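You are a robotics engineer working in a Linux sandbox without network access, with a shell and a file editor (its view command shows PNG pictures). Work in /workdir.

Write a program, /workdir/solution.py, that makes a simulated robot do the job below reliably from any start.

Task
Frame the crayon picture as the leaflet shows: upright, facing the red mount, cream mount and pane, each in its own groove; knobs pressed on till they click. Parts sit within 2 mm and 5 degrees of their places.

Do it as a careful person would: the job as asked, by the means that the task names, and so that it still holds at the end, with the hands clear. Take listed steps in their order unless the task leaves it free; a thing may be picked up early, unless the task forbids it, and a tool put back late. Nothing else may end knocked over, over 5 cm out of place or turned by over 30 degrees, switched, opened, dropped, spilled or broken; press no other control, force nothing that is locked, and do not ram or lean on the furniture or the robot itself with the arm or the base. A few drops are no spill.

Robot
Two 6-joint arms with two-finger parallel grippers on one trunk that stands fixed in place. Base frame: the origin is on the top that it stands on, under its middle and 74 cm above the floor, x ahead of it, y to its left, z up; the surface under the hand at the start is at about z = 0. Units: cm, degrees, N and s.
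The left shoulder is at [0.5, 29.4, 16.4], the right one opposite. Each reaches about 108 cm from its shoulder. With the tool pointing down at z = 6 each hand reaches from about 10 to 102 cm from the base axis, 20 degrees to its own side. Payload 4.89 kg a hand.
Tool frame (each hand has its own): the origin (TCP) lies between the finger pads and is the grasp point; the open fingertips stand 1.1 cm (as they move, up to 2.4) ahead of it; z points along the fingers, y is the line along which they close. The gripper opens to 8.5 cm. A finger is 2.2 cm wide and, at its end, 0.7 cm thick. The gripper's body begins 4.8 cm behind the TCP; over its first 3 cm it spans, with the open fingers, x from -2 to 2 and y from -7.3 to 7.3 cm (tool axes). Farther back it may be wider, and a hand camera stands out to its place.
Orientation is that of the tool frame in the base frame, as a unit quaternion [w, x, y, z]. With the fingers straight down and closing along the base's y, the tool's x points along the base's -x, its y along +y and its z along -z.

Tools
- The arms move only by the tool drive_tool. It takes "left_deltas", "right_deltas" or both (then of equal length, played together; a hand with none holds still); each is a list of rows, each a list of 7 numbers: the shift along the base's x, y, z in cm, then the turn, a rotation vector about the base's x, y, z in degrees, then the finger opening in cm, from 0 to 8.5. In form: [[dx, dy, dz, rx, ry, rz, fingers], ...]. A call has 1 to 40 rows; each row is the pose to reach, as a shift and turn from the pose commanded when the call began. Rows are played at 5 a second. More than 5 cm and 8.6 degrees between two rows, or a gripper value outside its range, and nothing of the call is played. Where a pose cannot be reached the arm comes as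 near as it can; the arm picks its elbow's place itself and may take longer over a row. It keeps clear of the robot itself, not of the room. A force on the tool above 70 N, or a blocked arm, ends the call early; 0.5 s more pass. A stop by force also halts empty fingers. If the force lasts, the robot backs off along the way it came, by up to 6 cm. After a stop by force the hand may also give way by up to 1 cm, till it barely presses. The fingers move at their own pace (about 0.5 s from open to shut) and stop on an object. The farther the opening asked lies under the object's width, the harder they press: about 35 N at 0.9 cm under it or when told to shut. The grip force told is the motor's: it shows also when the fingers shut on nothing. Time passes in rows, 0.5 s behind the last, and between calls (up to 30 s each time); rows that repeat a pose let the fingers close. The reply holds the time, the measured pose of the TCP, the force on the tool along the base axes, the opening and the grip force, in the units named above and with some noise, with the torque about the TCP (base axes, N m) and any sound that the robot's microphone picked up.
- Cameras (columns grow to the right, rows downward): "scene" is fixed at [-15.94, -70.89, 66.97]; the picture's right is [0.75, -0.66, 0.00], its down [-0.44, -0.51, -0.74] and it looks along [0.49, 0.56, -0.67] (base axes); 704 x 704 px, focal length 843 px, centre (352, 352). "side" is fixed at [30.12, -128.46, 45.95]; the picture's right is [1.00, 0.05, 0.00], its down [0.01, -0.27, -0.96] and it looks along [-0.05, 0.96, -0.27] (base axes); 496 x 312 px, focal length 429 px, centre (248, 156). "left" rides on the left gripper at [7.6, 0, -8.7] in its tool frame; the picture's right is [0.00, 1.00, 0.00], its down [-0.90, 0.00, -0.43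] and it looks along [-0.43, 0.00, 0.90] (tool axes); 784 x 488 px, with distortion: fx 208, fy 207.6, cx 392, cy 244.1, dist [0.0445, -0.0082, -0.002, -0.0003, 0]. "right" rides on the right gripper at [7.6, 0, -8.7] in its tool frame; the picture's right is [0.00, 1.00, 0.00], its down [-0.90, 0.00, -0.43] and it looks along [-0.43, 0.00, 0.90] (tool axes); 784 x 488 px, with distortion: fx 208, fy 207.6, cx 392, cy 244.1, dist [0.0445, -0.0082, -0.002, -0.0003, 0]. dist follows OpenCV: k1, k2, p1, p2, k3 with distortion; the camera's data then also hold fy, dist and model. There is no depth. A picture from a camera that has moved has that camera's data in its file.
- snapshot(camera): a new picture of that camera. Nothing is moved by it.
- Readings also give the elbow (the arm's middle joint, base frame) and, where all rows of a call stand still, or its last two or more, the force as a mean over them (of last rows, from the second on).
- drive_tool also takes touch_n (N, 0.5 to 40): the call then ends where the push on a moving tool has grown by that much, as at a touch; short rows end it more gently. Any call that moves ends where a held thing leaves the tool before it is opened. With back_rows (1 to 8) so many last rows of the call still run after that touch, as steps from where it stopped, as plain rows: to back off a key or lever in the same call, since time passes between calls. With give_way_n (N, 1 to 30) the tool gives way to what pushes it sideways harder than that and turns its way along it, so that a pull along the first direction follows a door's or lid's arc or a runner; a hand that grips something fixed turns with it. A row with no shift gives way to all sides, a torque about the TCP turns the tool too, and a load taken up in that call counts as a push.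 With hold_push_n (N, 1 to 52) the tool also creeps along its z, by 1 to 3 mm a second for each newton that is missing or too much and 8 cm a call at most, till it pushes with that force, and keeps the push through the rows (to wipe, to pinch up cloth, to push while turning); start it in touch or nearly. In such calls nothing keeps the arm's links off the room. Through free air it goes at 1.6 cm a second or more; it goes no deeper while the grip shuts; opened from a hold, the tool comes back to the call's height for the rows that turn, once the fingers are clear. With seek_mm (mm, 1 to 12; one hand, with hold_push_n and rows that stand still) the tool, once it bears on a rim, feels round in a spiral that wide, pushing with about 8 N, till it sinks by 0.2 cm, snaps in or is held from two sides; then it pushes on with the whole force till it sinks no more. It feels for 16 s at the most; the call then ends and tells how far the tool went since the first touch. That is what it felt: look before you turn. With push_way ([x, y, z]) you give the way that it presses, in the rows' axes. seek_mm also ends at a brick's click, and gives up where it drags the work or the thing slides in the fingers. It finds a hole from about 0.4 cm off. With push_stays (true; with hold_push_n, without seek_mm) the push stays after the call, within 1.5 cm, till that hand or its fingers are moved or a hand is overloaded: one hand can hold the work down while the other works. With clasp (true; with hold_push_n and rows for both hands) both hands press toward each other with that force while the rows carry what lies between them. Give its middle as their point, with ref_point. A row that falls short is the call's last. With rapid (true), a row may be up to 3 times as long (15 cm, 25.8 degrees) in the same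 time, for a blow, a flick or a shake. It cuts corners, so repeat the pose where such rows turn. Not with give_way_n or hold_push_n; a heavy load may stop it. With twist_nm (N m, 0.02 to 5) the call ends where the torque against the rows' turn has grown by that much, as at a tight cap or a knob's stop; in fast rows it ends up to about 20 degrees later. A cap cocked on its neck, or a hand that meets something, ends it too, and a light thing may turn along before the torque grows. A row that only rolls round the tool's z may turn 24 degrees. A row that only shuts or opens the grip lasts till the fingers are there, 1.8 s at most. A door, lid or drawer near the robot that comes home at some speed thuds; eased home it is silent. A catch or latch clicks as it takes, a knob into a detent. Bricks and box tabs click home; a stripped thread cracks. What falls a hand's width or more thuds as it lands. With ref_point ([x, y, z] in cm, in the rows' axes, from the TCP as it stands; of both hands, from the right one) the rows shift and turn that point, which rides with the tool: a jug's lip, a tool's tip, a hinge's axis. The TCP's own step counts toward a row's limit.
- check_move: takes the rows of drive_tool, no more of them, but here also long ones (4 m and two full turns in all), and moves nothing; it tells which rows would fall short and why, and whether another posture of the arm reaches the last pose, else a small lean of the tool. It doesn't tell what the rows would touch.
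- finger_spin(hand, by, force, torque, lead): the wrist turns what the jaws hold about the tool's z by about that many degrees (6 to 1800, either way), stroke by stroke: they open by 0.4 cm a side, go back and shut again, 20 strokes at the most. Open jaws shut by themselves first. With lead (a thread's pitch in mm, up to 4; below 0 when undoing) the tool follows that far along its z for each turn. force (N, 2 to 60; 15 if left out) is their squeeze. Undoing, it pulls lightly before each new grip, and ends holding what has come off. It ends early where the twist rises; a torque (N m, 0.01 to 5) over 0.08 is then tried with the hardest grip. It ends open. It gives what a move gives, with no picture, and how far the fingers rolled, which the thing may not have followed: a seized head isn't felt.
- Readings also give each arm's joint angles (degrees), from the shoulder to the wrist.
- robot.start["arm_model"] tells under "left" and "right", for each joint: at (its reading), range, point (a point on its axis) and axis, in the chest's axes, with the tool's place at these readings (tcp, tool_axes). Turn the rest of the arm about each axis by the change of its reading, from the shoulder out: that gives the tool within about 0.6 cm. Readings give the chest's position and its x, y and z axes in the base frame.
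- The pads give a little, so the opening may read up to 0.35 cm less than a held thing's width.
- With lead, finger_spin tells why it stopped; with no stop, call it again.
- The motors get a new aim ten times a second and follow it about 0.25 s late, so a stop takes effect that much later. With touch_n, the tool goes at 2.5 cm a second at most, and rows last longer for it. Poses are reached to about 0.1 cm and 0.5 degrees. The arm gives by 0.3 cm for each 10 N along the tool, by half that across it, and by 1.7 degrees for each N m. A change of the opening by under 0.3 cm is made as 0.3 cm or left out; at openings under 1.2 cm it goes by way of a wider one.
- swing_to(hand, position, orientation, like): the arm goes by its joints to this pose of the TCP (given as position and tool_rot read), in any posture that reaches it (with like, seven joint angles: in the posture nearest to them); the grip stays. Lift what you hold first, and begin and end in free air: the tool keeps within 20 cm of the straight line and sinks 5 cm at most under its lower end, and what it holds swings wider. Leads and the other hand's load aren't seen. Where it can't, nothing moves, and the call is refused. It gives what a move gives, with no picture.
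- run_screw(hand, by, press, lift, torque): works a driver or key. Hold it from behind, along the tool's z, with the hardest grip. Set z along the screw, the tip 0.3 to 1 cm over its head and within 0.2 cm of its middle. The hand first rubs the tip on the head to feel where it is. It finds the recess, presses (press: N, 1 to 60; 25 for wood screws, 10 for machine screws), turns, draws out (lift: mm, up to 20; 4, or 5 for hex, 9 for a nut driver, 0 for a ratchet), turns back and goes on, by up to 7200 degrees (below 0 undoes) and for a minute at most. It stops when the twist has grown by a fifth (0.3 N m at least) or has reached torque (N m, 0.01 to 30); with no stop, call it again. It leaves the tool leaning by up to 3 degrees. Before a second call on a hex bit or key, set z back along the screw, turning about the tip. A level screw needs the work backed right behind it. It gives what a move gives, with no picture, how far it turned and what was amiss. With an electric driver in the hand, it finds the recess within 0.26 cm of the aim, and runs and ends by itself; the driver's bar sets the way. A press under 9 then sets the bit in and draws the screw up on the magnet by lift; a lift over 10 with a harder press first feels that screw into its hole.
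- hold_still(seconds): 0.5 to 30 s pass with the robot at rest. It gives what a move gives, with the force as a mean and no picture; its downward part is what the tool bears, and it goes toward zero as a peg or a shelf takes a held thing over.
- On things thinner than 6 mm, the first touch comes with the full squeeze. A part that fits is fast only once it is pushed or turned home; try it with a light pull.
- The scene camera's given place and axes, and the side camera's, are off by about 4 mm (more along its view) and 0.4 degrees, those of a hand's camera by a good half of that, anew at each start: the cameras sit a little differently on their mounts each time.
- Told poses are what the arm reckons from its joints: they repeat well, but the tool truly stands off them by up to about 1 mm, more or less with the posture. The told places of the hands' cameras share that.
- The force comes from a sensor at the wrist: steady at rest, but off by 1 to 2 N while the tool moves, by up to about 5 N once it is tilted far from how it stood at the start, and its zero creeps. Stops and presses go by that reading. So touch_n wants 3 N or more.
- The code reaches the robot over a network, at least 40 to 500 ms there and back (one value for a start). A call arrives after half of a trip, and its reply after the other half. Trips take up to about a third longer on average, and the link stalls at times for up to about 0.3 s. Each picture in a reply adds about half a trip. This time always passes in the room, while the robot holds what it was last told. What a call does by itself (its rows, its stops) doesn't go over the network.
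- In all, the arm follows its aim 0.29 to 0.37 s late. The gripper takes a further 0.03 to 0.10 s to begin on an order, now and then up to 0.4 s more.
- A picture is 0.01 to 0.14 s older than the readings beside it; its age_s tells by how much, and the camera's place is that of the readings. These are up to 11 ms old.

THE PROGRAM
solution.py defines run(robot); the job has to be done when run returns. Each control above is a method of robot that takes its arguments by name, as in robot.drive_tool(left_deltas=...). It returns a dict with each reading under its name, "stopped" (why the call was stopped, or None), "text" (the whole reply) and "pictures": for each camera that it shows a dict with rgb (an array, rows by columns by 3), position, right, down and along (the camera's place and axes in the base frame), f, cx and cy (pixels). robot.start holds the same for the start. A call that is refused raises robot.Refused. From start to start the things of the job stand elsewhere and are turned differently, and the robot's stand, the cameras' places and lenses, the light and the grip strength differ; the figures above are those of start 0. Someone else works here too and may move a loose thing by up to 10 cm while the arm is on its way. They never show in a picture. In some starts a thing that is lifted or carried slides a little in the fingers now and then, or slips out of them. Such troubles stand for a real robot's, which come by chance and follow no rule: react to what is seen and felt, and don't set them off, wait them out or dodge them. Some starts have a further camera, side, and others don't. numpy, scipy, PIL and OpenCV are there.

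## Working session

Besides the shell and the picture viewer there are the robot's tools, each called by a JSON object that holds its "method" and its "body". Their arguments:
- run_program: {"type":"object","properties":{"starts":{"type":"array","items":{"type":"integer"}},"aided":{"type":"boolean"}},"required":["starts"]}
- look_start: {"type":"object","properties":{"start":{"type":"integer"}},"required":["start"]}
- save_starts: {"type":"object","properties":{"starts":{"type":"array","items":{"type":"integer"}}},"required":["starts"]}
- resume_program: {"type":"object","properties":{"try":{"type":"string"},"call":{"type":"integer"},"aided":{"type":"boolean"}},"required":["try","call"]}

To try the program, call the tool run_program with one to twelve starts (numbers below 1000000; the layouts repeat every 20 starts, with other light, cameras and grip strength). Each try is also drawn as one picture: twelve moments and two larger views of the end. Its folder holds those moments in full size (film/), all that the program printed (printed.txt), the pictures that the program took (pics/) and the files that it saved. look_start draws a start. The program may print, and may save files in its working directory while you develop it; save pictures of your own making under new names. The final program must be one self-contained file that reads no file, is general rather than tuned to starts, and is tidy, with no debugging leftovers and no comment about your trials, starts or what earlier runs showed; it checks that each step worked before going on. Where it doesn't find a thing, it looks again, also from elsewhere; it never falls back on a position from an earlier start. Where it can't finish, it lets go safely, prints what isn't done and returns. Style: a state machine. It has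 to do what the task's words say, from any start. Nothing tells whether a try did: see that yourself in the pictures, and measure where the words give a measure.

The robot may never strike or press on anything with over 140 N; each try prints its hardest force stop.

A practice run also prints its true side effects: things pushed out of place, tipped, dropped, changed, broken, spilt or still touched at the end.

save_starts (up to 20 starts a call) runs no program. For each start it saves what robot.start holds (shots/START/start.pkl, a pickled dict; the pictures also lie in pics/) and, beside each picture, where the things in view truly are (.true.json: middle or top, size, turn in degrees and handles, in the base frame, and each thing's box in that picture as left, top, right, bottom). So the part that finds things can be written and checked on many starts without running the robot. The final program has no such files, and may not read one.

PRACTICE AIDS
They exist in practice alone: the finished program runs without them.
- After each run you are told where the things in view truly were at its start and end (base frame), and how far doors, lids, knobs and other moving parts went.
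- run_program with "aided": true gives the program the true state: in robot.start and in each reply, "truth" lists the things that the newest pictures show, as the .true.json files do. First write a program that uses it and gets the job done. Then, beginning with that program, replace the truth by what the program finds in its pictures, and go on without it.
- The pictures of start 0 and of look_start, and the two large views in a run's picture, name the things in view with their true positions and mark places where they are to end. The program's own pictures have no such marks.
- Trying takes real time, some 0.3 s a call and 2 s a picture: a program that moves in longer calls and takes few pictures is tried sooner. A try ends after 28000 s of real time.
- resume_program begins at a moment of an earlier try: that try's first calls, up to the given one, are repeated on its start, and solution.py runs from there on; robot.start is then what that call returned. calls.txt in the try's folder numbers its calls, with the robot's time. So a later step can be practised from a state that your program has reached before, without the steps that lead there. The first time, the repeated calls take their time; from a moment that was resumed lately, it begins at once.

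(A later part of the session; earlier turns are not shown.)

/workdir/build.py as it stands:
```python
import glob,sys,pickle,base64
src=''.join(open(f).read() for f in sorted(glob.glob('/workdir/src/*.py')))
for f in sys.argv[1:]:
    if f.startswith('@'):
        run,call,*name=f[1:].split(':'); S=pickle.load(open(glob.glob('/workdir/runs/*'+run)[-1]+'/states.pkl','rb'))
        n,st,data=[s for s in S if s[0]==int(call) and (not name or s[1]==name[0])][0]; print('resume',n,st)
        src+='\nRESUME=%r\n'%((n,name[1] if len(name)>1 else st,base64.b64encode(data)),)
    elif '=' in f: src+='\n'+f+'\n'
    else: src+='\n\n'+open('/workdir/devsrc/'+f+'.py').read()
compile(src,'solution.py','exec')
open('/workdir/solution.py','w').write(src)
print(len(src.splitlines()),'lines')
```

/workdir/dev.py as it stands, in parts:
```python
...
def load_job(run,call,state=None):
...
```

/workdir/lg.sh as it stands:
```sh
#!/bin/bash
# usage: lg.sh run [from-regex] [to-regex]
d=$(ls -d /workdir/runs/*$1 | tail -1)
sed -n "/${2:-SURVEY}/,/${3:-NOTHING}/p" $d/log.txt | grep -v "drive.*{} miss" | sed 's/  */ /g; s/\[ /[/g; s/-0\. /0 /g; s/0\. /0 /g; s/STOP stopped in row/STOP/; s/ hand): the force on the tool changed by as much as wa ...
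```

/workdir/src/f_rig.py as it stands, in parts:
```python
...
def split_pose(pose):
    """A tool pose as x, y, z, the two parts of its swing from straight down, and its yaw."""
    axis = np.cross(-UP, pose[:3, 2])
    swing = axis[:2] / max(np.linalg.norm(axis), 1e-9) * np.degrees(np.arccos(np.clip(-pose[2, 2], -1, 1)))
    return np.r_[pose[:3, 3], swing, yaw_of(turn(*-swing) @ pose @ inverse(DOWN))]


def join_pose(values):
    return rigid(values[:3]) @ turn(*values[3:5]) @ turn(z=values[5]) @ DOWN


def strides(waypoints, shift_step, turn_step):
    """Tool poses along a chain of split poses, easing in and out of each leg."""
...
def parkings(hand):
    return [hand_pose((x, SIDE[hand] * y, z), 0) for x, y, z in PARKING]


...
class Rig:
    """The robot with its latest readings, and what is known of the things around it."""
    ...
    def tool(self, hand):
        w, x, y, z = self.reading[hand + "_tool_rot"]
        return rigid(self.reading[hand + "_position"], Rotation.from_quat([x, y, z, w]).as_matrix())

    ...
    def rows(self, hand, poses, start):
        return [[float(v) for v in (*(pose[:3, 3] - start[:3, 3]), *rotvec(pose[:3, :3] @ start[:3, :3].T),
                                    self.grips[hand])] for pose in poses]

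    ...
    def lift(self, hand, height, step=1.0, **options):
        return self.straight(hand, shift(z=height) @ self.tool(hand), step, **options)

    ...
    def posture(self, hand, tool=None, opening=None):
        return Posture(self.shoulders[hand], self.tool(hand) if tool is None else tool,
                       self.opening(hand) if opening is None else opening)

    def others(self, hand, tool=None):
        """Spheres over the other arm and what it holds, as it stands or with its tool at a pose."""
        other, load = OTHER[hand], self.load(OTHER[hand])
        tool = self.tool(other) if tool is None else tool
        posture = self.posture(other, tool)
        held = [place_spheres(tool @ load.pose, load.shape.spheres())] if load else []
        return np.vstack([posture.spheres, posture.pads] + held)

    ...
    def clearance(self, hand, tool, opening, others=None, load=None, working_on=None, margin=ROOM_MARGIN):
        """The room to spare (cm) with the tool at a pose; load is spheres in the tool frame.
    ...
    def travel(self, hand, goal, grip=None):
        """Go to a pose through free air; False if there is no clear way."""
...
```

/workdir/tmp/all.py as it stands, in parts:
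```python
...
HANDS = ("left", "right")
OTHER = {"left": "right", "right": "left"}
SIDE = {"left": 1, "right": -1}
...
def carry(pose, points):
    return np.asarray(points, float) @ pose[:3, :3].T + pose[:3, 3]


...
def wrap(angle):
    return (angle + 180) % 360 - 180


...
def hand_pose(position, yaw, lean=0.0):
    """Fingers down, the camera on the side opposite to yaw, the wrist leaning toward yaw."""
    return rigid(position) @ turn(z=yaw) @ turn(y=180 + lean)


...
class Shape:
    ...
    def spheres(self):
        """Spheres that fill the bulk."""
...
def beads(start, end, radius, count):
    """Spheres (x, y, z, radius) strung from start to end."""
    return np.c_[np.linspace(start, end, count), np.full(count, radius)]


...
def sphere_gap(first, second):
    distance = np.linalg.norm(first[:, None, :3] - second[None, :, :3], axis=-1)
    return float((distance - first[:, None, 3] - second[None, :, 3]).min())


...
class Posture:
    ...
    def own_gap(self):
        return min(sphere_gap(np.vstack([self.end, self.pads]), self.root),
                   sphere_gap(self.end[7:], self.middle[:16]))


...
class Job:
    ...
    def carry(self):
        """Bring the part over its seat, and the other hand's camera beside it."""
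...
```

View /workdir/runs/028_start128/film.png

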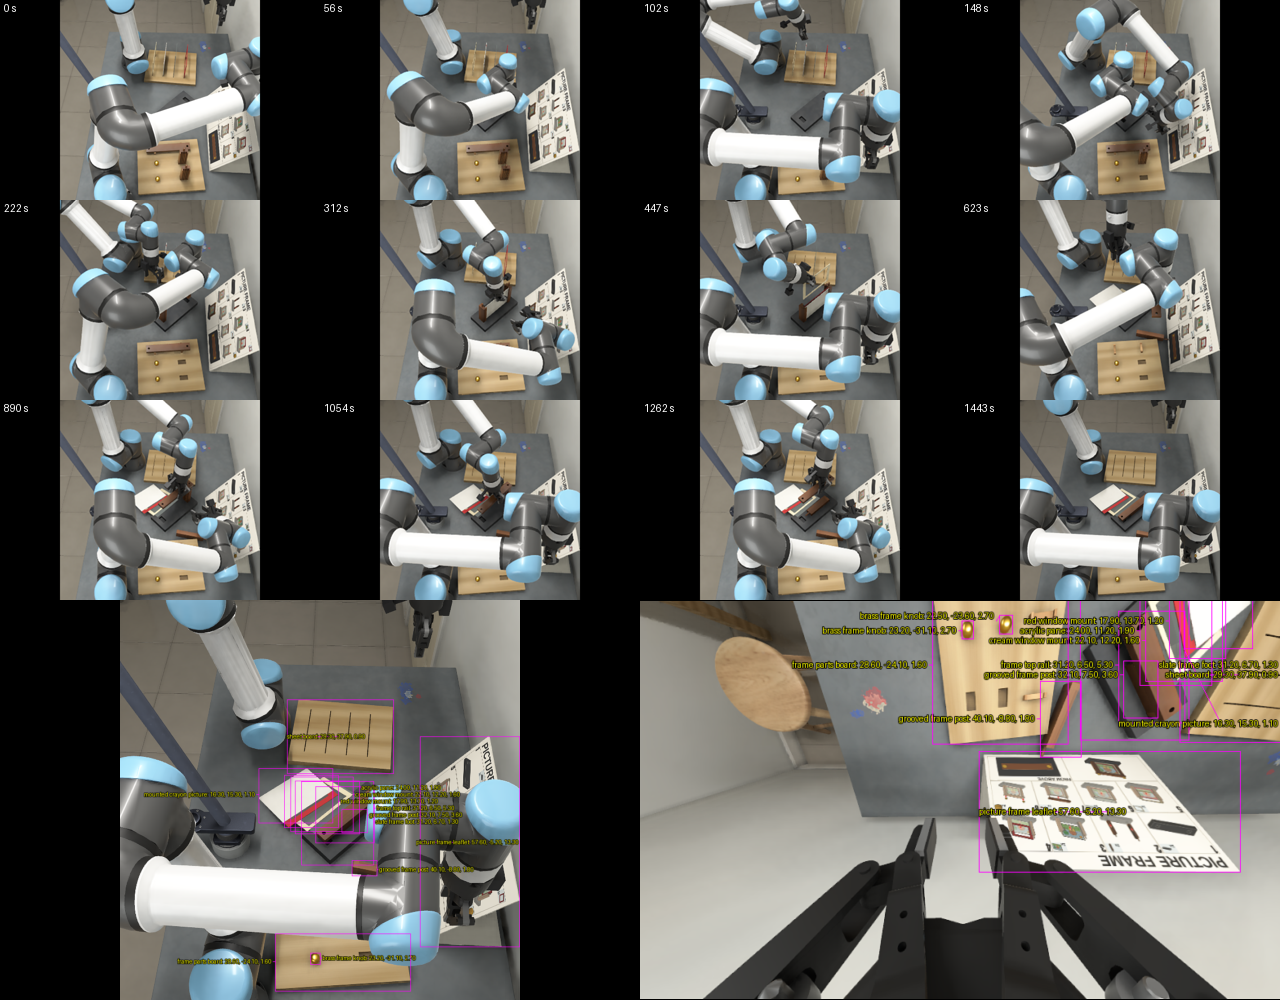

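```bash
cd /workdir && awk '/^(23[0-7]) /{p=1} /^238 /{p=0} p' runs/028_start128/texts.txt | grep -v "^left\|joint\|elbow\|chest" | cut -c1-420 | head -70; grep -h "INSERT rail" -A4 runs/0{2[0-8],1*}*/log.txt | grep drive | sed 's/  */ /g' | cut -c1-150 | tail -50
```

```text
230 drive_tool {} time_s: 593.6
right_position: [31.08, 6.73, 21.86]
right_tool_rot: [-0.001, -0.384, 0.924, 0.001]
right_ft_force: [0.9, 0.4, -0.9]
right_wrist_torque: [-0.04, 0.11, 0.0]
right_grip_width: 3.6
right_grasp_force: 35.6
231 drive_tool {'touch_n': 3} time_s: 596.3
right_position: [31.1, 6.7, 19.93]
right_tool_rot: [-0.001, -0.384, 0.924, 0.001]
right_ft_force: [0.8, 0.6, -1.0]
right_wrist_torque: [-0.07, 0.12, 0.01]
right_grip_width: 3.6
right_grasp_force: 35.5
232 drive_tool {'touch_n': 12} time_s: 600.7
right_position: [31.09, 6.72, 18.82]
right_tool_rot: [0.004, -0.383, 0.924, 0.003]
right_ft_force: [0.3, 0.5, 2.6]
right_wrist_torque: [0.18, -0.21, 0.02]
right_grip_width: 3.6
right_grasp_force: 35.4
233 drive_tool {'touch_n': 12} time_s: 602.8
right_position: [31.09, 6.67, 18.09]
right_tool_rot: [0.002, -0.383, 0.924, 0.0]
right_ft_force: [0.2, 0.2, -2.5]
right_wrist_torque: [-0.01, 0.03, -0.02]
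right_grip_width: 3.6
right_grasp_force: 35.8
stopped in row 6 (right hand): the force on the tool changed by as much as was asked; the commanded pose now lies on the row's line, as far along as the tool got
234 drive_tool {} time_s: 604.5
right_position: [31.11, 6.67, 18.14]
right_tool_rot: [0.002, -0.383, 0.924, 0.0]
right_ft_force: [0.4, 0.3, -2.1]
right_mean force: [0.47, 0.31, -2.49]
right_wrist_torque: [-0.05, 0.07, -0.02]
right_grip_width: 3.6
right_grasp_force: 35.8
235 drive_tool {'touch_n': 20} time_s: 607.1
right_position: [31.08, 6.7, 19.63]
right_tool_rot: [0.002, -0.384, 0.923, 0.001]
right_ft_force: [0.1, -0.5, -2.8]
right_wrist_torque: [0.05, 0.06, -0.02]
right_grip_width: 3.6
right_grasp_force: 35.8
236 drive_tool {'touch_n': 15} time_s: 609.6
right_position: [31.07, 6.68, 21.71]
right_tool_rot: [-0.002, -0.384, 0.923, 0.0]
right_ft_force: [-0.8, -0.6, -3.6]
right_wrist_torque: [-0.11, 0.11, -0.03]
right_grip_width: 3.6
right_grasp_force: 35.7
237 drive_tool {} time_s: 611.2
right_position: [31.01, 6.62, 22.13]
right_tool_rot: [-0.002, -0.384, 0.923, 0.0]
right_ft_force: [-0.7, -0.5, -3.4]
right_wrist_torque: [-0.18, 0.16, -0.01]
right_grip_width: 3.6
right_grasp_force: 35.9
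 633.5 drive right {'touch_n': 12} rel [-0.02 -0.01 1.75 -0.4 -0.17 0.19] F [ 0.2 -0.1 -0.3] open 3.60 
 635.6 drive right {'touch_n': 12} rel [-0.01 0.03 0.33 -0.4 -0.17 0.19] F [ 0.5 -0.2 -0.1] open 3.60 
 638.9 drive right {'touch_n': 12} rel [ 0. 0.02 -0.01 -0.31 -0.04 0.19] F [ 0.3 -0.1 1.5] open 3.60 STOP stopped in row 13 (right hand): the force on
 727.6 drive right {'touch_n': 12} rel [ 0.06 0.03 1.74 0.34 -0.28 -0.01] F [ 0.3 0.2 -0.2] open 3.61 
 729.7 drive right {'touch_n': 12} rel [ 0.05 0.03 0.37 0.34 -0.28 -0.01] F [ 0.3 0.3 -0.1] open 3.61 
 733.2 drive right {'touch_n': 12} rel [ 0.02 0.01 -0.05 0.25 -0.2 -0.01] F [0.3 0.3 1.4] open 3.61 STOP stopped in row 14 (right hand): the force on 
 592.0 drive right {'touch_n': 12} rel [-0.03 -0.03 1.82 0.27 -0.25 -0.24] F [-0.9 0. -0.4] open 3.60 
 594.3 drive right {'touch_n': 12} rel [-0.01 -0.03 0.27 0.27 -0.25 -0.24] F [-0.7 0.3 -0.3] open 3.60 
 597.6 drive right {'touch_n': 12} rel [ 0. -0.07 -0.09 0.03 -0.17 -0.07] F [-0.9 -0.2 1.2] open 3.57 STOP stopped in row 13 (right hand): the force o
 609.6 drive right {'touch_n': 12} rel [-0.01 0.01 1.81 -0.34 0.12 -0.07] F [ 0. -1. 0.2] open 3.60 
 611.8 drive right {'touch_n': 12} rel [-0.03 0.03 0.24 -0.34 0.12 -0.07] F [ 0. -1.2 0.1] open 3.60 
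 615.0 drive right {'touch_n': 12} rel [ 0.07 0.03 0.04 -0.28 -0.13 0.09] F [-0.1 -0.9 1.1] open 3.60 STOP stopped in row 12 (right hand): the force o
 656.6 drive right {'touch_n': 12} rel [-0.01 0.01 1.82 -0.04 -0.14 -0.45] F [ 0.3 0.6 -1.4] open 3.58 
 659.0 drive right {'touch_n': 12} rel [ 0. -0.01 0.31 -0.15 -0.19 -0.45] F [-0.6 0.3 -0.7] open 3.58 
 662.3 drive right {'touch_n': 12} rel [ 0.01 -0.05 0. -0.24 0.02 -0.5 ] F [0. 0. 0.8] open 3.58 STOP stopped in row 12 (right hand): the force on the
 600.7 drive right {'touch_n': 12} rel [ 0.02 -0. 1.94 0.23 -0.59 0.19] F [0.3 0.5 2.6] open 3.60 
 602.8 drive right {'touch_n': 12} rel [-0.03 -0.04 1.21 -0. -0.24 0.19] F [ 0.2 0.2 -2.5] open 3.60 STOP stopped in row 6 (right hand): the force on 
 686.1 drive right {'touch_n': 12} rel [ 0.05 0.01 1.81 0.05 -0.01 -0.15] F [ 0.9 0.6 -0.8] open 3.60 
 688.5 drive right {'touch_n': 12} rel [ 0.05 0.01 0.29 0.05 -0.01 -0.15] F [ 0.7 0.4 -1.1] open 3.60 
 692.6 drive right {'touch_n': 12} rel [ 0.16 -0.02 -0.6 0.13 -0.41 -0.05] F [0.4 0.4 2.7] open 3.60 
 887.4 drive left {'touch_n': 12} rel [ 0.03 -0. 1.84 -0.17 0.33 -0.29] F [-0.7 -0.8 -1.7] open 3.60 
 889.8 drive left {'touch_n': 12} rel [ 0.01 -0.03 0.32 -0.17 0.33 -0.29] F [-0.5 -0.6 -1.1] open 3.60 
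 893.9 drive left {'touch_n': 12} rel [ 0.08 -0.06 -0.72 -0.18 -0.03 -0.18] F [-1.6 -0.9 2.8] open 3.60 
1087.3 drive left {'touch_n': 12} rel [-0. -0. 1.82 0.44 0. -0.25] F [-0.7 -0.9 -0.3] open 3.60 
1089.7 drive left {'touch_n': 12} rel [ 0.01 -0.04 0.32 0.44 0. -0.25] F [-0.8 -0.5 -0.6] open 3.60 
1093.8 drive left {'touch_n': 12} rel [ 0.02 -0.01 -0.69 0.33 -0.57 -0.25] F [-0.9 -1.1 3.8] open 3.56 
1277.2 drive left {'touch_n': 12} rel [-0.01 0.03 1.83 0.2 -0.11 -0.45] F [-0.6 -1. -2.2] open 3.60 
1279.5 drive left {'touch_n': 12} rel [-0.03 0.01 0.3 0.2 -0.11 -0.45] F [-0.1 -1. -1.3] open 3.60 
1283.7 drive left {'touch_n': 12} rel [-0.05 -0.01 -0.85 0.2 -0.11 -0.45] F [-0.3 -1.2 -1.3] open 3.60 
 480.7 drive right {'touch_n': 12} rel [-0.01 -0. 1.74 0.13 0.14 0.36] F [-0.5 0. -0.2] open 3.60 
 482.7 drive right {'touch_n': 12} rel [-0.01 0.01 0.31 0.13 0.14 0.36] F [-0.5 0. -0.4] open 3.60 
 485.6 drive right {'touch_n': 12} rel [ 0.06 -0.02 0.05 0.22 0.06 0.36] F [-0.4 -0.7 1.7] open 3.60 STOP stopped in row 11 (right hand): the force on
```

```bash
cd /workdir && W=200 ./lg.sh 028_start132 "plan left cream" | grep -v "fit#.*\(foot\|board\)" | head -50; W=200 ./lg.sh 028_start134 "PLAN" | grep -v "fit#.*\(foot\|board\)" | head -50; grep -n "fell short\|short" runs/028_start134/texts.txt | cut -c1-400
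```

```text
 367.6 plan left cream mount grasp [-0.14 0 11.24 0 -42. 0 ] open 2.6 direct True
 367.6 == APPROACH cream mount left call 139 cpu 78
 382.1 fit#149 cream mount [43] 0.83 moved [0 0.22 0 1.1 0 0.1 ]
 388.2 drive left {'touch_n': 5} miss [0 0.08 -0.04 -0.21 0.32 -0.16] F [-1. 0.7 0.2] open 2.61 
 389.9 == GRASP cream mount left call 146 cpu 79
 395.8 drive left {'touch_n': 15} rel [26.13 20.94 -0.17 3.16 0.56 22.92] F [-0.5 1.2 -0.6] open 0.17 
 397.8 == CARRY cream mount left call 150 cpu 79
 410.1 == ALIGN cream mount left call 153 cpu 82
 410.1 fit#159 cream mount [46, 47] 0.56 moved [0.1 0 -0.07 0.38 -0.45 -0.22]
 410.1 fit#162 cream mount [46, 47] 0.45 moved [0.09 -0.01 -0.05 0.14 -0.23 -0.12]
 410.1 joint#163 [46, 47] foot 0.81 [-0.01 0.01 0.01 0 -0.01 -0.05] | cream mount 0.55 [-0.01 -0.01 0.07 0.3 0.25 -0.18] | post 0.66 [0.02 0.01 0 -0.01 0.04 0.09] | post 0.70 [0.02 -0.01 0.01 -0.01 0.
 418.7 drive left {'touch_n': 3} rel [-0.01 0 12.74 -0.18 -0.22 -0.2 ] F [-0.9 0.8 0.2] open 0.17 
 418.7 == INSERT cream mount left call 157 cpu 84
 421.7 drive left {'touch_n': 4} rel [-0.16 -0.01 12.18 -0.19 0.22 -0.16] F [-0.6 1. 2. ] open 0.17 STOP 12 (left) touch
 421.7 !! TROUBLE the cream mount did not go in
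 421.7 == RECOVER cream mount left call 158 cpu 84
 423.3 drive left {} rel [-0.04 0.02 12.17 -0.17 0.07 -0.15] F [-0.7 0.7 0.5] open 0.17 
 425.7 drive left {'touch_n': 20} rel [0.02 0.02 13.62 -0.21 -0.07 -0.21] F [-1. 1. -1.1] open 0.17 
 428.0 drive left {'touch_n': 15} rel [0.02 0.01 15.66 -0.21 -0.07 -0.21] F [-0.5 0.9 -0.8] open 0.17 
 429.8 == EXAMINE cream mount left call 162 cpu 84
 473.6 fit#166 cream mount [48, 49, 50] 0.49 moved [-0.05 0.01 0.1 0.17 -0.35 0.11]
 473.6 fit#169 cream mount [48, 49, 50] 0.42 moved [-0.51 -0.02 -0.58 -0.29 -1.41 0.14]
 473.6 fit#172 cream mount [48, 49, 50] 0.50 moved [0.07 0 0.06 0.01 -0.47 0.02]
 473.6 fit#175 cream mount [48, 49, 50] 0.49 moved [0.82 -0.01 -0.26 -0.18 -0.85 -0.03]
 473.6 == CARRY cream mount left call 172 cpu 117
 473.6 Traceback (most recent call last):
 File "solution.py", line 2413, in run
 try: job.run()
 ~~~~~~~^^
 File "solution.py", line 1882, in run
 state = getattr(self, state.name.lower())()
 File "solution.py", line 2348, in g
 try: return f(self)
 ~^^^^^^
 File "solution.py", line 2035, in carry
 rig.reach(hand, [self.tool_over_seat(handling.hover)])
 ~~~~~~~~~^^^^^^^^^^^^^^^^^^^^^^^^^^^^^^^^^^^^^^^^^^^^^
 File "solution.py", line 1151, in reach
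 if self.route(hand, goal, grip, aside) and self.travel(OTHER[hand], aside):
 ~~~~~~~~~~^^^^^^^^^^^^^^^^^^^^^^^^^
ValueError: The truth value of an array with more than one element is ambiguous. Use a.any() or a.all()

 89.7 == PLAN call 38 cpu 31
 89.7 plan right post grasp [0 0 12.9 0 0 0 ] open 6.0 direct True
 89.7 == APPROACH post right call 38 cpu 31
 99.7 fit#22 post [14] 0.86 moved [0.03 0.02 -0.02 0.08 -0.08 0.2 ]
 104.7 drive right {'touch_n': 5} miss [-0.06 0.01 0.01 -0.09 0.08 -0.09] F [0.2 0.8 -0.1] open 5.98 
 104.7 == GRASP post right call 44 cpu 32
 110.8 drive right {'touch_n': 15} rel [-38.7 -1.86 1.37 0.2 0.24 175.84] F [-0.1 1.2 -1.4] open 3.60 
 112.7 == CARRY post right call 48 cpu 32
 140.3 !! TROUBLE the left arm did not arrive (it fell short)
 140.3 == RECOVER post right call 53 cpu 42
 141.9 drive right {} rel [0.05 -0.03 5.16 -0.41 -0.17 -0.02] F [-0.2 0.2 -1.5] open 3.60 
 144.2 drive right {'touch_n': 20} rel [0.07 -0.01 6.68 -0.41 -0.17 -0.02] F [0.3 1.1 -1.8] open 3.60 
 146.6 drive right {'touch_n': 15} rel [0.06 -0.01 8.67 -0.41 -0.17 -0.02] F [-0.5 0.5 -1.6] open 3.60 
 147.7 == EXAMINE post right call 57 cpu 42
 171.0 fit#32 post [17, 18, 19] 0.80 moved [0.01 0.01 -0.01 0.07 0.17 0.16]
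 171.0 fit#35 post [17, 18, 19] 0.41 moved [0.02 0 0.02 0.09 0.04 0.11]
 171.0 fit#38 post [17, 18, 19] 0.80 moved [0 0 0 0 0 0.07]
 171.0 fit#41 post [17, 18, 19] 0.80 moved [0.7 0.01 0.15 0.05 -4.31 0.16]
 171.0 == CARRY post right call 65 cpu 70
 222.3 !! TROUBLE the left arm did not arrive (it fell short)
 222.3 == RECOVER post right call 70 cpu 80
 223.8 drive right {} rel [0.04 -0.07 5.26 -0.39 0.07 -0.09] F [0.1 0.7 -1.2] open 3.60 
 226.2 drive right {'touch_n': 20} rel [0.05 -0.06 6.72 -0.39 0.07 -0.09] F [0 0.4 -1.9] open 3.60 
 228.5 drive right {'touch_n': 15} rel [0.03 -0.06 8.73 -0.39 0.07 -0.09] F [0.2 0.3 -1.6] open 3.60 
 229.6 == EXAMINE post right call 74 cpu 80
 261.8 fit#50 post [21, 22, 23] 0.75 moved [-0.01 0.01 0.01 -0.02 -0.15 0.05]
 261.8 fit#53 post [21, 22, 23] 0.41 moved [0.02 0.01 0.06 -0.08 0.07 0.1 ]
 261.8 fit#56 post [21, 22, 23] 0.74 moved [0 0 -0.01 0 -0.01 0.03]
 261.8 fit#59 post [21, 22, 23] 0.76 moved [-0.34 -0.01 0.32 -0.1 1.15 0.04]
 261.8 == CARRY post right call 82 cpu 111
 261.8 Traceback (most recent call last):
 File "solution.py", line 2413, in run
 try: job.run()
 ~~~~~~~^^
 File "solution.py", line 1882, in run
 state = getattr(self, state.name.lower())()
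 File "solution.py", line 2348, in g
 try: return f(self)
 ~^^^^^^
 File "solution.py", line 2035, in carry
 rig.reach(hand, [self.tool_over_seat(handling.hover)])
 ~~~~~~~~~^^^^^^^^^^^^^^^^^^^^^^^^^^^^^^^^^^^^^^^^^^^^^
 File "solution.py", line 1151, in reach
 if self.route(hand, goal, grip, aside) and self.travel(OTHER[hand], aside):
 ~~~~~~~~~~^^^^^^^^^^^^^^^^^^^^^^^^^
ValueError: The truth value of an array with more than one element is ambiguous. Use a.any() or a.all()

714:left hand out of reach, approached as far as the arm can: row 9 (row 9: the arm would meet the robot's body; short by 0.9 cm and 5.0 degrees)
979:left hand out of reach, approached as far as the arm can: row 6 (row 6: the arm would meet the robot's body; short by 1.2 cm and 5.0 degrees)
```

```bash
cd /workdir && sed -n '660,716p;960,981p' runs/028_start134/texts.txt | grep "drive_tool\|left_pos\|left_tool\|left_joint\|left_elbow\|left hand" | cut -c1-200; cat > tmp/l2.py <<'E'
from dev import *
job=load_job('028_start134',48)
rig=job.rig
print([ (t.name,t.pose[:2,3]) for t in rig.things[:4]])
rig.look=lambda h:None; job.scout.glance=lambda h:None; job.check_hold=lambda:None
r0=Rig.route
def r(s,hand,goal,*a):
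    c=r0(s,hand,goal,*a); print(hand,'goal',split_pose(goal),'\n',c)
    if c is not None and hand=='left':
        for p in strides(c,4,8):
            po=s.posture(hand,p); print(split_pose(p),'head %.0f roll %.0f own %.1f'%(po.heading,po.roll,po.own_gap()),'elbow',po.middle[0,:3],'trunk gap %.1f'%(np.linalg.norm(po.spheres[8:,:2],axis=1)-po.spheres[8:,3]).min())
    return c
Rig.route=r
job.carry()
E
./py tmp/l2.py
```

```text
50 drive_tool {} time_s: 123.7
left_position: [46.01, 32.95, 40.03]
left_tool_rot: [0.001, 0.002, 1.0, -0.003]
left_joint angles: [-6.6, -13.5, 0.0, 94.0, 80.5, 89.7, -6.7]
left_elbow: [-3.79, 40.19, 57.7]
52 drive_tool {} time_s: 137.8
left_position: [18.14, 5.66, 15.53]
left_tool_rot: [0.035, 0.954, 0.211, 0.21]
left_joint angles: [65.5, -10.4, 0.0, 135.1, 134.2, 112.8, -91.4]
left_elbow: [2.2, 48.7, 58.19]
53 drive_tool {} time_s: 140.3
left_position: [13.99, -3.34, 10.17]
left_tool_rot: [-0.086, 0.924, -0.278, 0.249]
left_joint angles: [78.4, 9.4, 0.0, 126.7, 141.4, 120.1, -136.5]
left_elbow: [6.7, 35.1, 58.32]
left hand out of reach, approached as far as the arm can: row 9 (row 9: the arm would meet the robot's body; short by 0.9 cm and 5.0 degrees)
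70 drive_tool {} time_s: 222.3
left_position: [13.31, -3.24, 10.74]
left_tool_rot: [-0.072, 0.923, -0.289, 0.243]
left_joint angles: [78.5, 7.7, 0.0, 127.5, 142.1, 118.6, -138.0]
left_elbow: [6.38, 36.3, 58.49]
left hand out of reach, approached as far as the arm can: row 6 (row 6: the arm would meet the robot's body; short by 1.2 cm and 5.0 degrees)
[('foot', array([30.029,  5.099])), ('leaflet', array([47.444,  5.301])), ('board', array([ 32.529, -35.679])), ('board', array([29.012, 38.175]))]
right goal [31.376 -3.787 19.277 -0.118 -0.018 98.615] 
 [[ 39.06  -41.76   18.96    0.006  -0.162 -85.542]
 [ 39.06  -41.76   38.277   0.006  -0.162 -85.542]
 [ 31.376  -3.787  19.277  -0.118  -0.018  98.615]]
left goal [ 13.309  -4.583   9.416   1.386 -31.243 138.011] 
 [[  46.01    32.95    40.03    -0.344   -0.114   -0.229]
 [  23.522   16.957   22.393    1.445  -16.854  -81.466]
 [  13.309   -4.583    9.416    1.386  -31.243 -221.989]]
[45.145 32.335 39.352 -0.275 -0.758 -3.354] head 6 roll 9 own 9.0 elbow [-4.812 38.897 57.43 ] trunk gap 20.2
[43.415 31.105 37.995 -0.138 -2.045 -9.603] head 4 roll 14 own 9.0 elbow [-7.004 39.07  56.802] trunk gap 20.8
[ 41.685  29.874  36.638   0.     -3.333 -15.852] head 2 roll 18 own 9.0 elbow [-9.08  39.433 56.098] trunk gap 21.8
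[ 39.955  28.644  35.281   0.138  -4.621 -22.101] head -0 roll 22 own 9.0 elbow [-11.021  40.007  55.339] trunk gap 23.0
[ 38.226  27.414  33.925   0.275  -5.909 -28.35 ] head -2 roll 26 own 8.9 elbow [-12.798  40.814  54.546] trunk gap 23.2
[ 36.496  26.184  32.568   0.413  -7.196 -34.599] head -5 roll 29 own 8.9 elbow [-14.371  41.872  53.748] trunk gap 23.4
[ 34.766  24.954  31.211   0.55   -8.484 -40.848] head -8 roll 33 own 8.8 elbow [-15.692  43.194  52.977] trunk gap 23.4
[ 33.036  23.723  29.855   0.688  -9.772 -47.097] head -12 roll 35 own 8.6 elbow [-16.697  44.778  52.274] trunk gap 23.5
[ 31.306  22.493  28.498   0.826 -11.059 -53.346] head -16 roll 38 own 8.3 elbow [-17.319  46.6    51.683] trunk gap 23.6
[ 29.576  21.263  27.141   0.963 -12.347 -59.595] head -20 roll 40 own 8.0 elbow [-17.483  48.607  51.252] trunk gap 23.9
[ 27.846  20.033  25.784   1.101 -13.635 -65.844] head -25 roll 41 own 7.7 elbow [-17.128  50.705  51.028] trunk gap 22.9
[ 26.116  18.803  24.428   1.239 -14.923 -72.093] head -30 roll 43 own 7.3 elbow [-16.216  52.76   51.048] trunk gap 21.6
[ 24.387  17.572  23.071   1.376 -16.21  -78.342] head -36 roll 44 own 6.9 elbow [-14.751  54.606  51.333] trunk gap 19.8
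[ 23.522  16.957  22.393   1.445 -16.854 -81.466] head -39 roll 44 own 6.6 elbow [-13.826  55.393  51.576] trunk gap 18.5
[ 23.266  16.419  22.068   1.444 -17.214 -84.979] head -40 roll 46 own 6.5 elbow [-13.022  55.565  51.953] trunk gap 17.8
[ 22.756  15.342  21.419   1.441 -17.933 -92.005] head -43 roll 50 own 6.2 elbow [-11.395  55.727  52.717] trunk gap 16.5
[ 22.245  14.265  20.77    1.438 -18.653 -99.031] head -46 roll 54 own 6.0 elbow [-9.766 55.649 53.482] trunk gap 15.1
[  21.734   13.188   20.122    1.435  -19.372 -106.058] head -49 roll 59 own 5.9 elbow [-8.16  55.341 54.235] trunk gap 13.8
[  21.224   12.111   19.473    1.432  -20.092 -113.084] head -52 roll 63 own 5.8 elbow [-6.599 54.816 54.962] trunk gap 12.5
[  20.713   11.034   18.824    1.429  -20.811 -120.11 ] head -54 roll 67 own 5.8 elbow [-5.102 54.089 55.651] trunk gap 11.1
[  20.202    9.957   18.175    1.426  -21.531 -127.136] head -57 roll 72 own 5.9 elbow [-3.684 53.181 56.291] trunk gap 9.8
[  19.692    8.88    17.526    1.423  -22.25  -134.162] head -59 roll 77 own 6.0 elbow [-2.358 52.113 56.872] trunk gap 8.5
[  19.181    7.803   16.877    1.42   -22.97  -141.188] head -61 roll 82 own 6.2 elbow [-1.132 50.904 57.387] trunk gap 7.2
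[  18.67     6.726   16.228    1.417  -23.689 -148.214] head -63 roll 87 own 6.5 elbow [-0.013 49.578 57.831] trunk gap 5.9
[  18.16     5.649   15.58     1.414  -24.408 -155.24 ] head -65 roll 92 own 6.8 elbow [ 0.997 48.155 58.2  ] trunk gap 4.6
[  17.649    4.572   14.931    1.411  -25.128 -162.267] head -67 roll 97 own 6.8 elbow [ 1.896 46.656 58.491] trunk gap 3.3
[  17.139    3.495   14.282    1.408  -25.847 -169.293] head -69 roll 102 own 6.7 elbow [ 2.686 45.099 58.704] trunk gap 2.1
[  16.628    2.418   13.633    1.405  -26.567 -176.319] head -71 roll 107 own 6.6 elbow [ 3.369 43.501 58.838] trunk gap 0.9
[ 16.117   1.341  12.984   1.402 -27.286 176.655] head -72 roll 113 own 6.5 elbow [ 3.951 41.877 58.897] trunk gap -0.1
[ 15.607   0.264  12.335   1.399 -28.006 169.629] head -74 roll 118 own 6.4 elbow [ 4.435 40.241 58.881] trunk gap -1.0
[ 15.096  -0.813  11.687   1.396 -28.725 162.603] head -75 roll 124 own 6.4 elbow [ 4.828 38.603 58.795] trunk gap -1.4
[ 14.585  -1.89   11.038   1.393 -29.445 155.577] head -77 roll 129 own 6.3 elbow [ 5.136 36.974 58.64 ] trunk gap -2.2
[ 14.075  -2.967  10.389   1.39  -30.164 148.551] head -78 roll 135 own 6.2 elbow [ 5.366 35.361 58.421] trunk gap -2.9
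[ 13.564  -4.044   9.74    1.387 -30.884 141.525] head -79 roll 140 own 6.1 elbow [ 5.523 33.772 58.141] trunk gap -2.5
[ 13.309  -4.583   9.416   1.386 -31.243 138.011] head -80 roll 143 own 6.1 elbow [ 5.577 32.987 57.979] trunk gap -2.5
```

```bash
cd /workdir && grep -rl check_move runs/*/ devsrc tmp/*.py 2>/dev/null | head; ls runs/028_start134/film | head -3; python3 -c "
import cv2,numpy as np
a=cv2.imread('runs/028_start128/film/'+sorted(__import__('os').listdir('runs/028_start128/film'))[5]); print(a.shape)
b=cv2.imread('start0/pics/000_side.png'); b=cv2.resize(b,None,fx=2,fy=2)
H=max(a.shape[0],b.shape[0]); o=np.zeros((H,a.shape[1]+b.shape[1],3),np.uint8); o[:a.shape[0],:a.shape[1]]=a; o[:b.shape[0],a.shape[1]:]=b; cv2.imwrite('tmp/a.png',o)"
```

```text
runs/003_start20/calls.txt
runs/003_start20/solution.py
runs/004_start0/calls.txt
runs/004_start0/solution.py
00_0s.png
01_12s.png
02_44s.png
(400, 640, 3)
```

View /workdir/tmp/a.png

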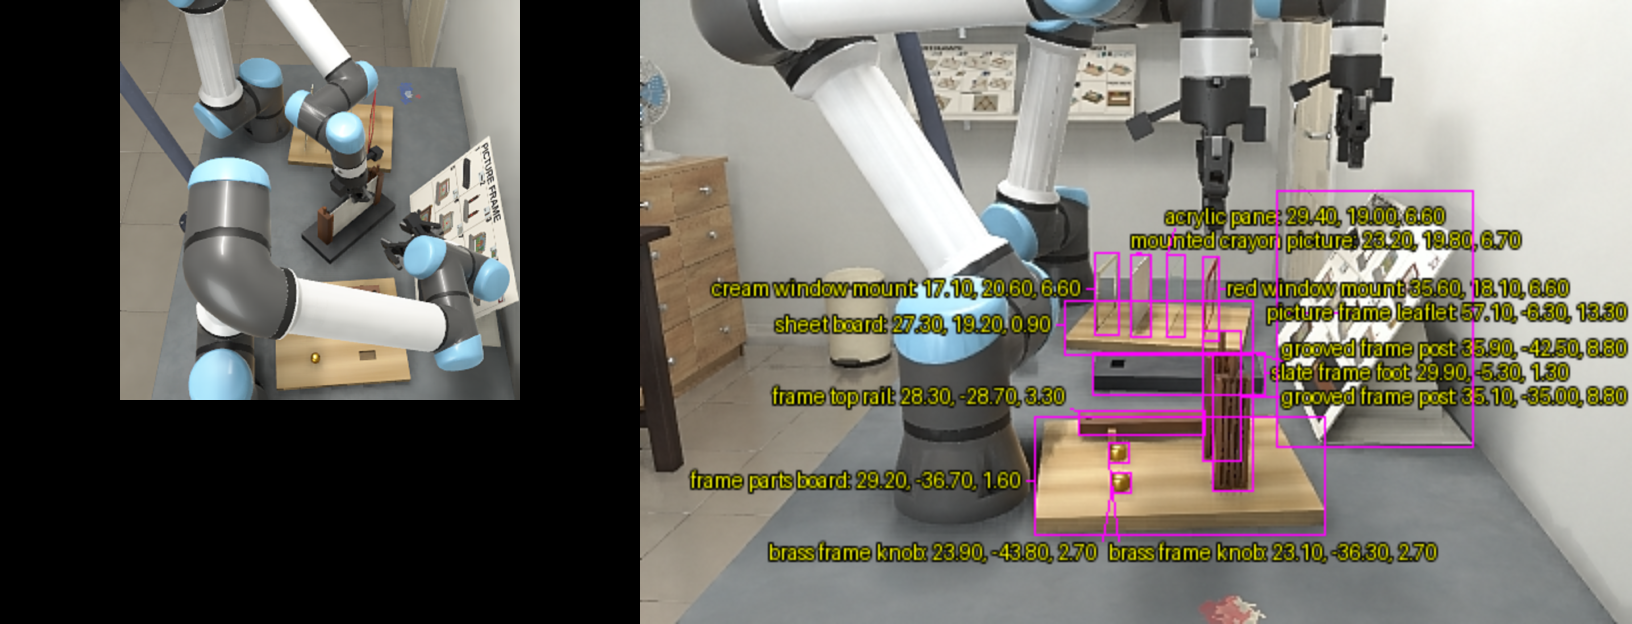

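```bash
cd /workdir && grep -n -A6 check_move runs/004_start0/solution.py | cut -c1-200 | head -30; head -c 1500 runs/004_start0/printed.txt; ls shots/0/pics; python3 -c "
import cv2,numpy as np
a=cv2.imread('shots/0/pics/000_scene.png'); b=cv2.imread('runs/028_start128/film/11_1443s.png') if 0 else None
import glob; f=sorted(glob.glob('runs/028_start128/film/*'))[11]; b=cv2.resize(cv2.imread(f)[:,120:520],None,fx=1.76,fy=1.76)
cv2.imwrite('tmp/a.png',np.hstack([a,b]))"
```

```text
25:        o=s.r.check_move(**{h+'_deltas':rows})
26-        LOG.append((h,[(p,Rt.as_quat()) for p,Rt in poses],o['text'],{k:s.last[k] for k in s.last if 'joint' in k or 'position' in k or 'tool_rot' in k}))
27-        return o['text']
28-def short(t):
29-    if t.startswith('every'): return 'ok'
30-    i=t.find('(row'); return t[i+5:i+70].split(';')[0].replace('the arm would meet','')[:24]
31-def run(robot):
LEFT sheets
(17.1, 20.6) [(-90, 0, 'ok'), (90, 0, 'ok'), (90, 20, "3:  the robot's body"), (90, -20, 'ok'), (90, 40, "2:  the robot's body"), (90, -40, 'ok'), (-90, 20, 'ok'), (-90, -20, "3:  the robot's body")]
(18.1, 33) [(-90, 0, "2:  the robot's body"), (90, 0, "2:  the robot's body"), (90, 20, "2:  the robot's body"), (90, -20, 'ok'), (90, 40, "2:  the robot's body"), (90, -40, 'ok'), (-90, 20, 'ok'), (-90, -20, "2:  the robot's body")]
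(18.8, 38.1) [(-90, 0, "2:  the robot's body"), (90, 0, "2:  the robot's body"), (90, 20, "2:  the robot's body"), (90, -20, "3:  the robot's body"), (90, 40, "2:  the robot's body"), (90, -40, 'ok'), (-90, 20, "3:  the robot's body"), (-90, -20, "2:  the robot's body")]
(22.6, 44.3) [(-90, 0, "2:  the robot's body"), (90, 0, "2:  the robot's body"), (90, 20, "2:  the robot's body"), (90, -20, 'ok'), (90, 40, "2:  the robot's body"), (90, -40, 'ok'), (-90, 20, 'ok'), (-90, -20, "2:  the robot's body")]
(25.9, 43.9) [(-90, 0, "2:  the robot's body"), (90, 0, "2:  the robot's body"), (90, 20, "2:  the robot's body"), (90, -20, 'ok'), (90, 40, "2:  the robot's body"), (90, -40, 'ok'), (-90, 20, 'ok'), (-90, -20, "2:  the robot's body")]
(24.9, 38.1) [(-90, 0, 'ok'), (90, 0, 'ok'), (90, 20, "2:  the robot's body"), (90, -20, 'ok'), (90, 40, "2:  the robot's body"), (90, -40, 'ok'), (-90, 20, 'ok'), (-90, -20, "2:  the robot's body")]
(28.6, 42.9) [(-90, 0, 'ok'), (90, 0, 'ok'), (90, 20, 'ok'), (90, -20, 'ok'), (90, 40, 'ok'), (90, -40, 'ok'),000_left.json
000_left.png
000_left.true.json
000_right.json
000_right.png
000_right.true.json
000_scene.json
000_scene.png
000_scene.true.json
000_side.json
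000_side.png
000_side.true.json
```

View /workdir/tmp/a.png

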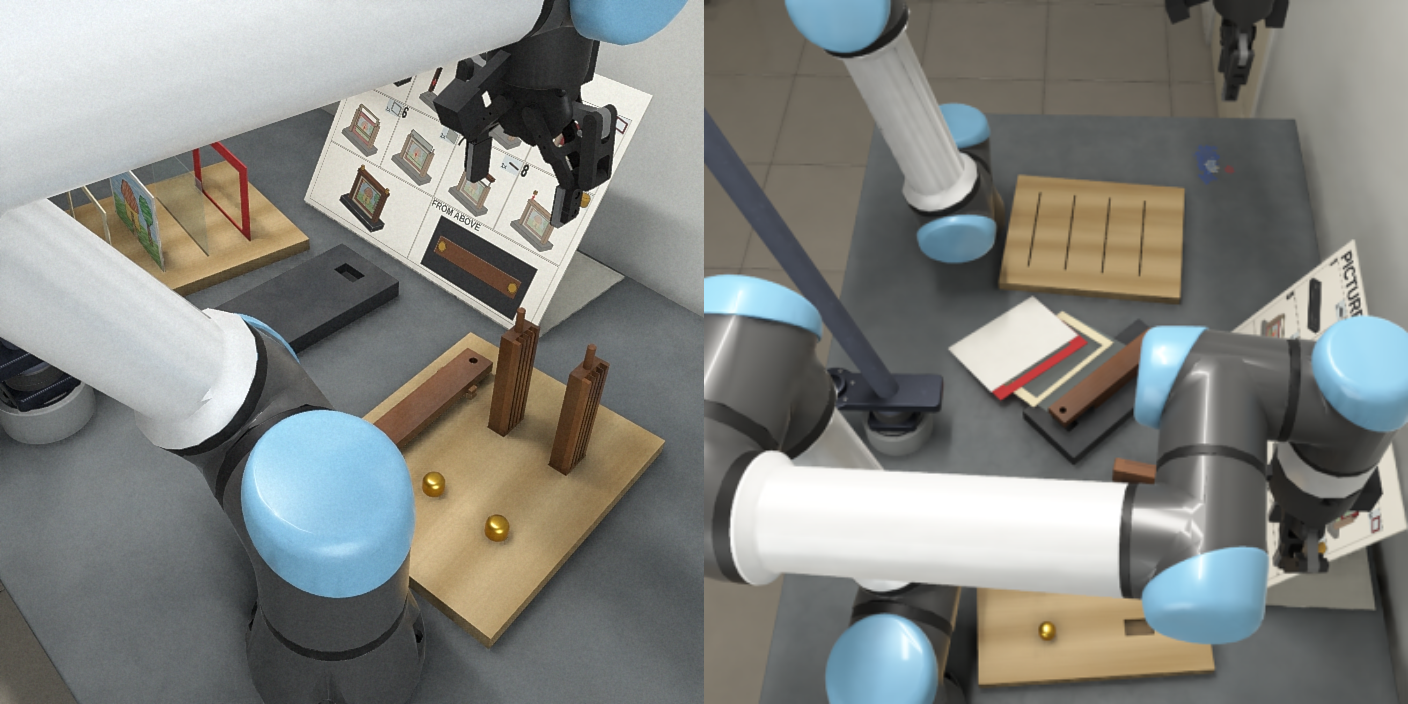

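```bash
cd /workdir && cat > devsrc/probe.py <<'E'
import pickle
def run(robot):
    rig=Rig(robot); rng=np.random.default_rng(0); out=[]
    for h in HANDS: rig.lift(h,8,4); rig.travel(h,parkings(h)[0])
    for hand in HANDS:
        rig.travel(OTHER[hand],parkings(OTHER[hand])[5]); rig.travel(hand,hand_pose((36,SIDE[hand]*5,30),0))
        n=0
        while n<260:
            v=np.r_[rng.uniform((2,-25,6),(24,25,42)),rng.normal(0,16,2),rng.uniform(-180,180)]
            goal=join_pose(v); p=rig.posture(hand,goal)
            if rig.clearance(hand,goal,8.5,rig.others(hand))<1 or abs(p.roll)>150: continue
            al=np.vstack([p.spheres,p.pads]); g=sphere_gap(al,beads((0,0,0),(0,0,16),0,5)),sphere_gap(al,beads((0,0,16),(-12,0,70),0,20))
            if min(g)>12 or min(g)<-1: continue
            start,end=split_pose(rig.tool(hand)),v.copy(); first=rig.posture(hand)
            sweep=SIDE[hand]*(p.heading-first.heading)-(p.roll-first.roll); end[5]=start[5]+sweep+wrap(end[5]-start[5]-sweep)
            if abs(end[5]-start[5])>165: continue
            poses=[join_pose(start+(end-start)*t) for t in np.linspace(0,1,25)[1:]]
            if min(rig.clearance(hand,q,8.5,rig.others(hand)) for q in poses[::2])<1: continue
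            try: o=robot.check_move(**{hand+'_deltas':rig.rows(hand,poses,rig.tool(hand))})
            except robot.Refused as e: print(e); n+=1; continue
            out.append((hand,poses,o['text'],{k:v for k,v in o.items() if k not in('text','pictures')})); n+=1
        rig.travel(hand,parkings(hand)[0]); rig.travel(OTHER[hand],parkings(OTHER[hand])[0])
    pickle.dump((rig.shoulders,out),open('probe.pkl','wb'))
    for o in out[:6]: print(o[2][:400],o[3])
E
python3 build.py probe
```

```text
2337 lines
```

{"method": "run_program", "body": {"starts": [134], "aided": true}}

```text
start 134: the program ran to its end; ended at 129 s after 532 calls; force stops 0; side effects: none; picture: runs/029_start134/film.png
truly, at the start (base frame, cm): slate frame foot middle [30.1, 5.1, 1.3], turned -81.0 degrees; grooved frame post middle [38.4, -34.2, 8.8], turned -86.0 degrees; grooved frame post middle [39.0, -41.7, 8.8], turned -86.0 degrees; frame top rail middle [31.9, -27.7, 3.3], turned 4.0 degrees; mounted crayon picture middle [24.9, 38.1, 6.7], turned -90.0 degrees; red window mount middle [37.4, 38.2, 6.6], turned -90.0 degrees; cream window mount middle [18.8, 38.1, 6.6], turned -90.0 degrees; acrylic pane middle [31.1, 38.2, 6.6], turned -90.0 degrees; brass frame knob middle [26.5, -35.1, 2.7], turned -86.0 degrees; brass frame knob middle [27.0, -42.6, 2.7], turned -86.0 degrees; picture frame leaflet middle [57.1, 5.6, 13.3], turned -88.0 degrees; sheet board middle [29.0, 38.2, 0.9], turned -90.0 degrees; frame parts board middle [32.5, -35.7, 1.6], turned -86.0 degrees
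truly, at the end (base frame, cm): slate frame foot middle [30.1, 5.1, 1.3], turned -81.0 degrees; grooved frame post middle [38.4, -34.2, 8.8], turned -86.0 degrees; grooved frame post middle [39.0, -41.7, 8.8], turned -86.0 degrees; frame top rail middle [31.9, -27.7, 3.3], turned 4.0 degrees; mounted crayon picture middle [30.7, 42.0, 6.6], turned -88.0 degrees; red window mount middle [43.6, 42.5, 6.6], turned -88.0 degrees; cream window mount middle [25.1, 41.9, 6.6], turned -88.0 degrees; acrylic pane middle [36.9, 42.3, 6.6], turned -88.0 degrees; brass frame knob middle [26.5, -35.1, 2.7], turned -86.0 degrees; brass frame knob middle [27.0, -42.6, 2.7], turned -86.0 degrees; frame parts board middle [32.5, -35.7, 1.6], turned -86.0 degrees; sheet board middle [35.3, 42.2, 0.9], turned -88.0 degrees; picture frame leaflet middle [57.1, 5.6, 13.3], turned -88.0 degrees
6], 'size': [17.1, 0.2, 12.1], 'yaw': -90.0, 'tilt': 3, 'foot_top_z': [0.6, 12.7]}, {'name': 'acrylic pane', 'centre': [31.1, 38.2, 6.6], 'size': [17.1, 0.2, 12.1], 'yaw': -90.0, 'tilt': 2, 'foot_top_z': [0.6, 12.7]}, {'name': 'brass frame knob', 'centre': [26.5, -35.1, 2.7], 'size': [2.2, 2.2, 1.7], 'yaw': -86.0, 'tilt': 0, 'foot_top_z': [1.8, 3.5]}, {'name': 'brass frame knob', 'centre': [27.0, -42.6, 2.7], 'size': [2.2, 2.2, 1.7], 'yaw': -86.0, 'tilt': 0, 'foot_top_z': [1.8, 3.5]}, {'name': 'picture frame leaflet', 'centre': [57.1, 5.6, 13.3], 'size': [42.0, 19.3, 26.5], 'yaw': -88.0, 'tilt': 0, 'foot_top_z': [0.0, 26.5]}, {'name': 'sheet board', 'centre': [29.0, 38.2, 0.9], 'size': [25.0, 30.0, 1.8], 'yaw': -90.0, 'tilt': 0, 'foot_top_z': [0.0, 1.8]}]}
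every row is in reach {'stopped': None, 'every row is in reach': '', 'truth': [{'name': 'slate frame foot', 'centre': [30.1, 5.1, 1.3], 'size': [25.0, 11.0, 2.6], 'yaw': -81.0, 'tilt': 0, 'foot_top_z': [0.0, 2.6]}, {'name': 'grooved frame post', 'centre': [38.4, -34.2, 8.8], 'size': [2.0, 3.6, 16.4], 'yaw': -86.0, 'tilt': 0, 'foot_top_z': [0.6, 17.0]}, {'name': 'grooved frame post', 'centre': [39.0, -41.7, 8.8], 'size': [2.0, 3.6, 16.4], 'yaw': -86.0, 'tilt': 0, 'foot_top_z': [0.6, 17.0]}, {'name': 'frame top rail', 'centre': [31.9, -27.7, 3.3], 'size': [21.2, 3.6, 1.4], 'yaw': 4.0, 'tilt': 0, 'foot_top_z': [2.6, 4.0]}, {'name': 'mounted crayon picture', 'centre': [24.9, 38.1, 6.7], 'size': [17.1, 0.2, 12.1], 'yaw': -90.0, 'tilt': 2, 'foot_top_z': [0.6, 12.7]}, {'name': 'red window mount', 'centre': [37.4, 38.2, 6.6], 'size': [17.1, 0.2, 12.1], 'yaw': -90.0, 'tilt': 3, 'foot_top_z': [0.6, 12.7]}, {'name': 'cream window mount', 'centre': [18.8, 38.1, 6.6], 'size': [17.1, 0.2, 12.1], 'yaw': -90.0, 'tilt': 3, 'foot_top_z': [0.6, 12.7]}, {'name': 'acrylic pane', 'centre': [31.1, 38.2, 6.6], 'size': [17.1, 0.2, 12.1], 'yaw': -90.0, 'tilt': 2, 'foot_top_z': [0.6, 12.7]}, {'name': 'brass frame knob', 'centre': [26.5, -35.1, 2.7], 'size': [2.2, 2.2, 1.7], 'yaw': -86.0, 'tilt': 0, 'foot_top_z': [1.8, 3.5]}, {'name': 'brass frame knob', 'centre': [27.0, -42.6, 2.7], 'size': [2.2, 2.2, 1.7], 'yaw': -86.0, 'tilt': 0, 'foot_top_z': [1.8, 3.5]}, {'name': 'picture frame leaflet', 'centre': [57.1, 5.6, 13.3], 'size': [42.0, 19.3, 26.5], 'yaw': -88.0, 'tilt': 0, 'foot_top_z': [0.0, 26.5]}, {'name': 'sheet board', 'centre': [29.0, 38.2, 0.9], 'size': [25.0, 30.0, 1.8], 'yaw': -90.0, 'tilt': 0, 'foot_top_z': [0.0, 1.8]}]}
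```

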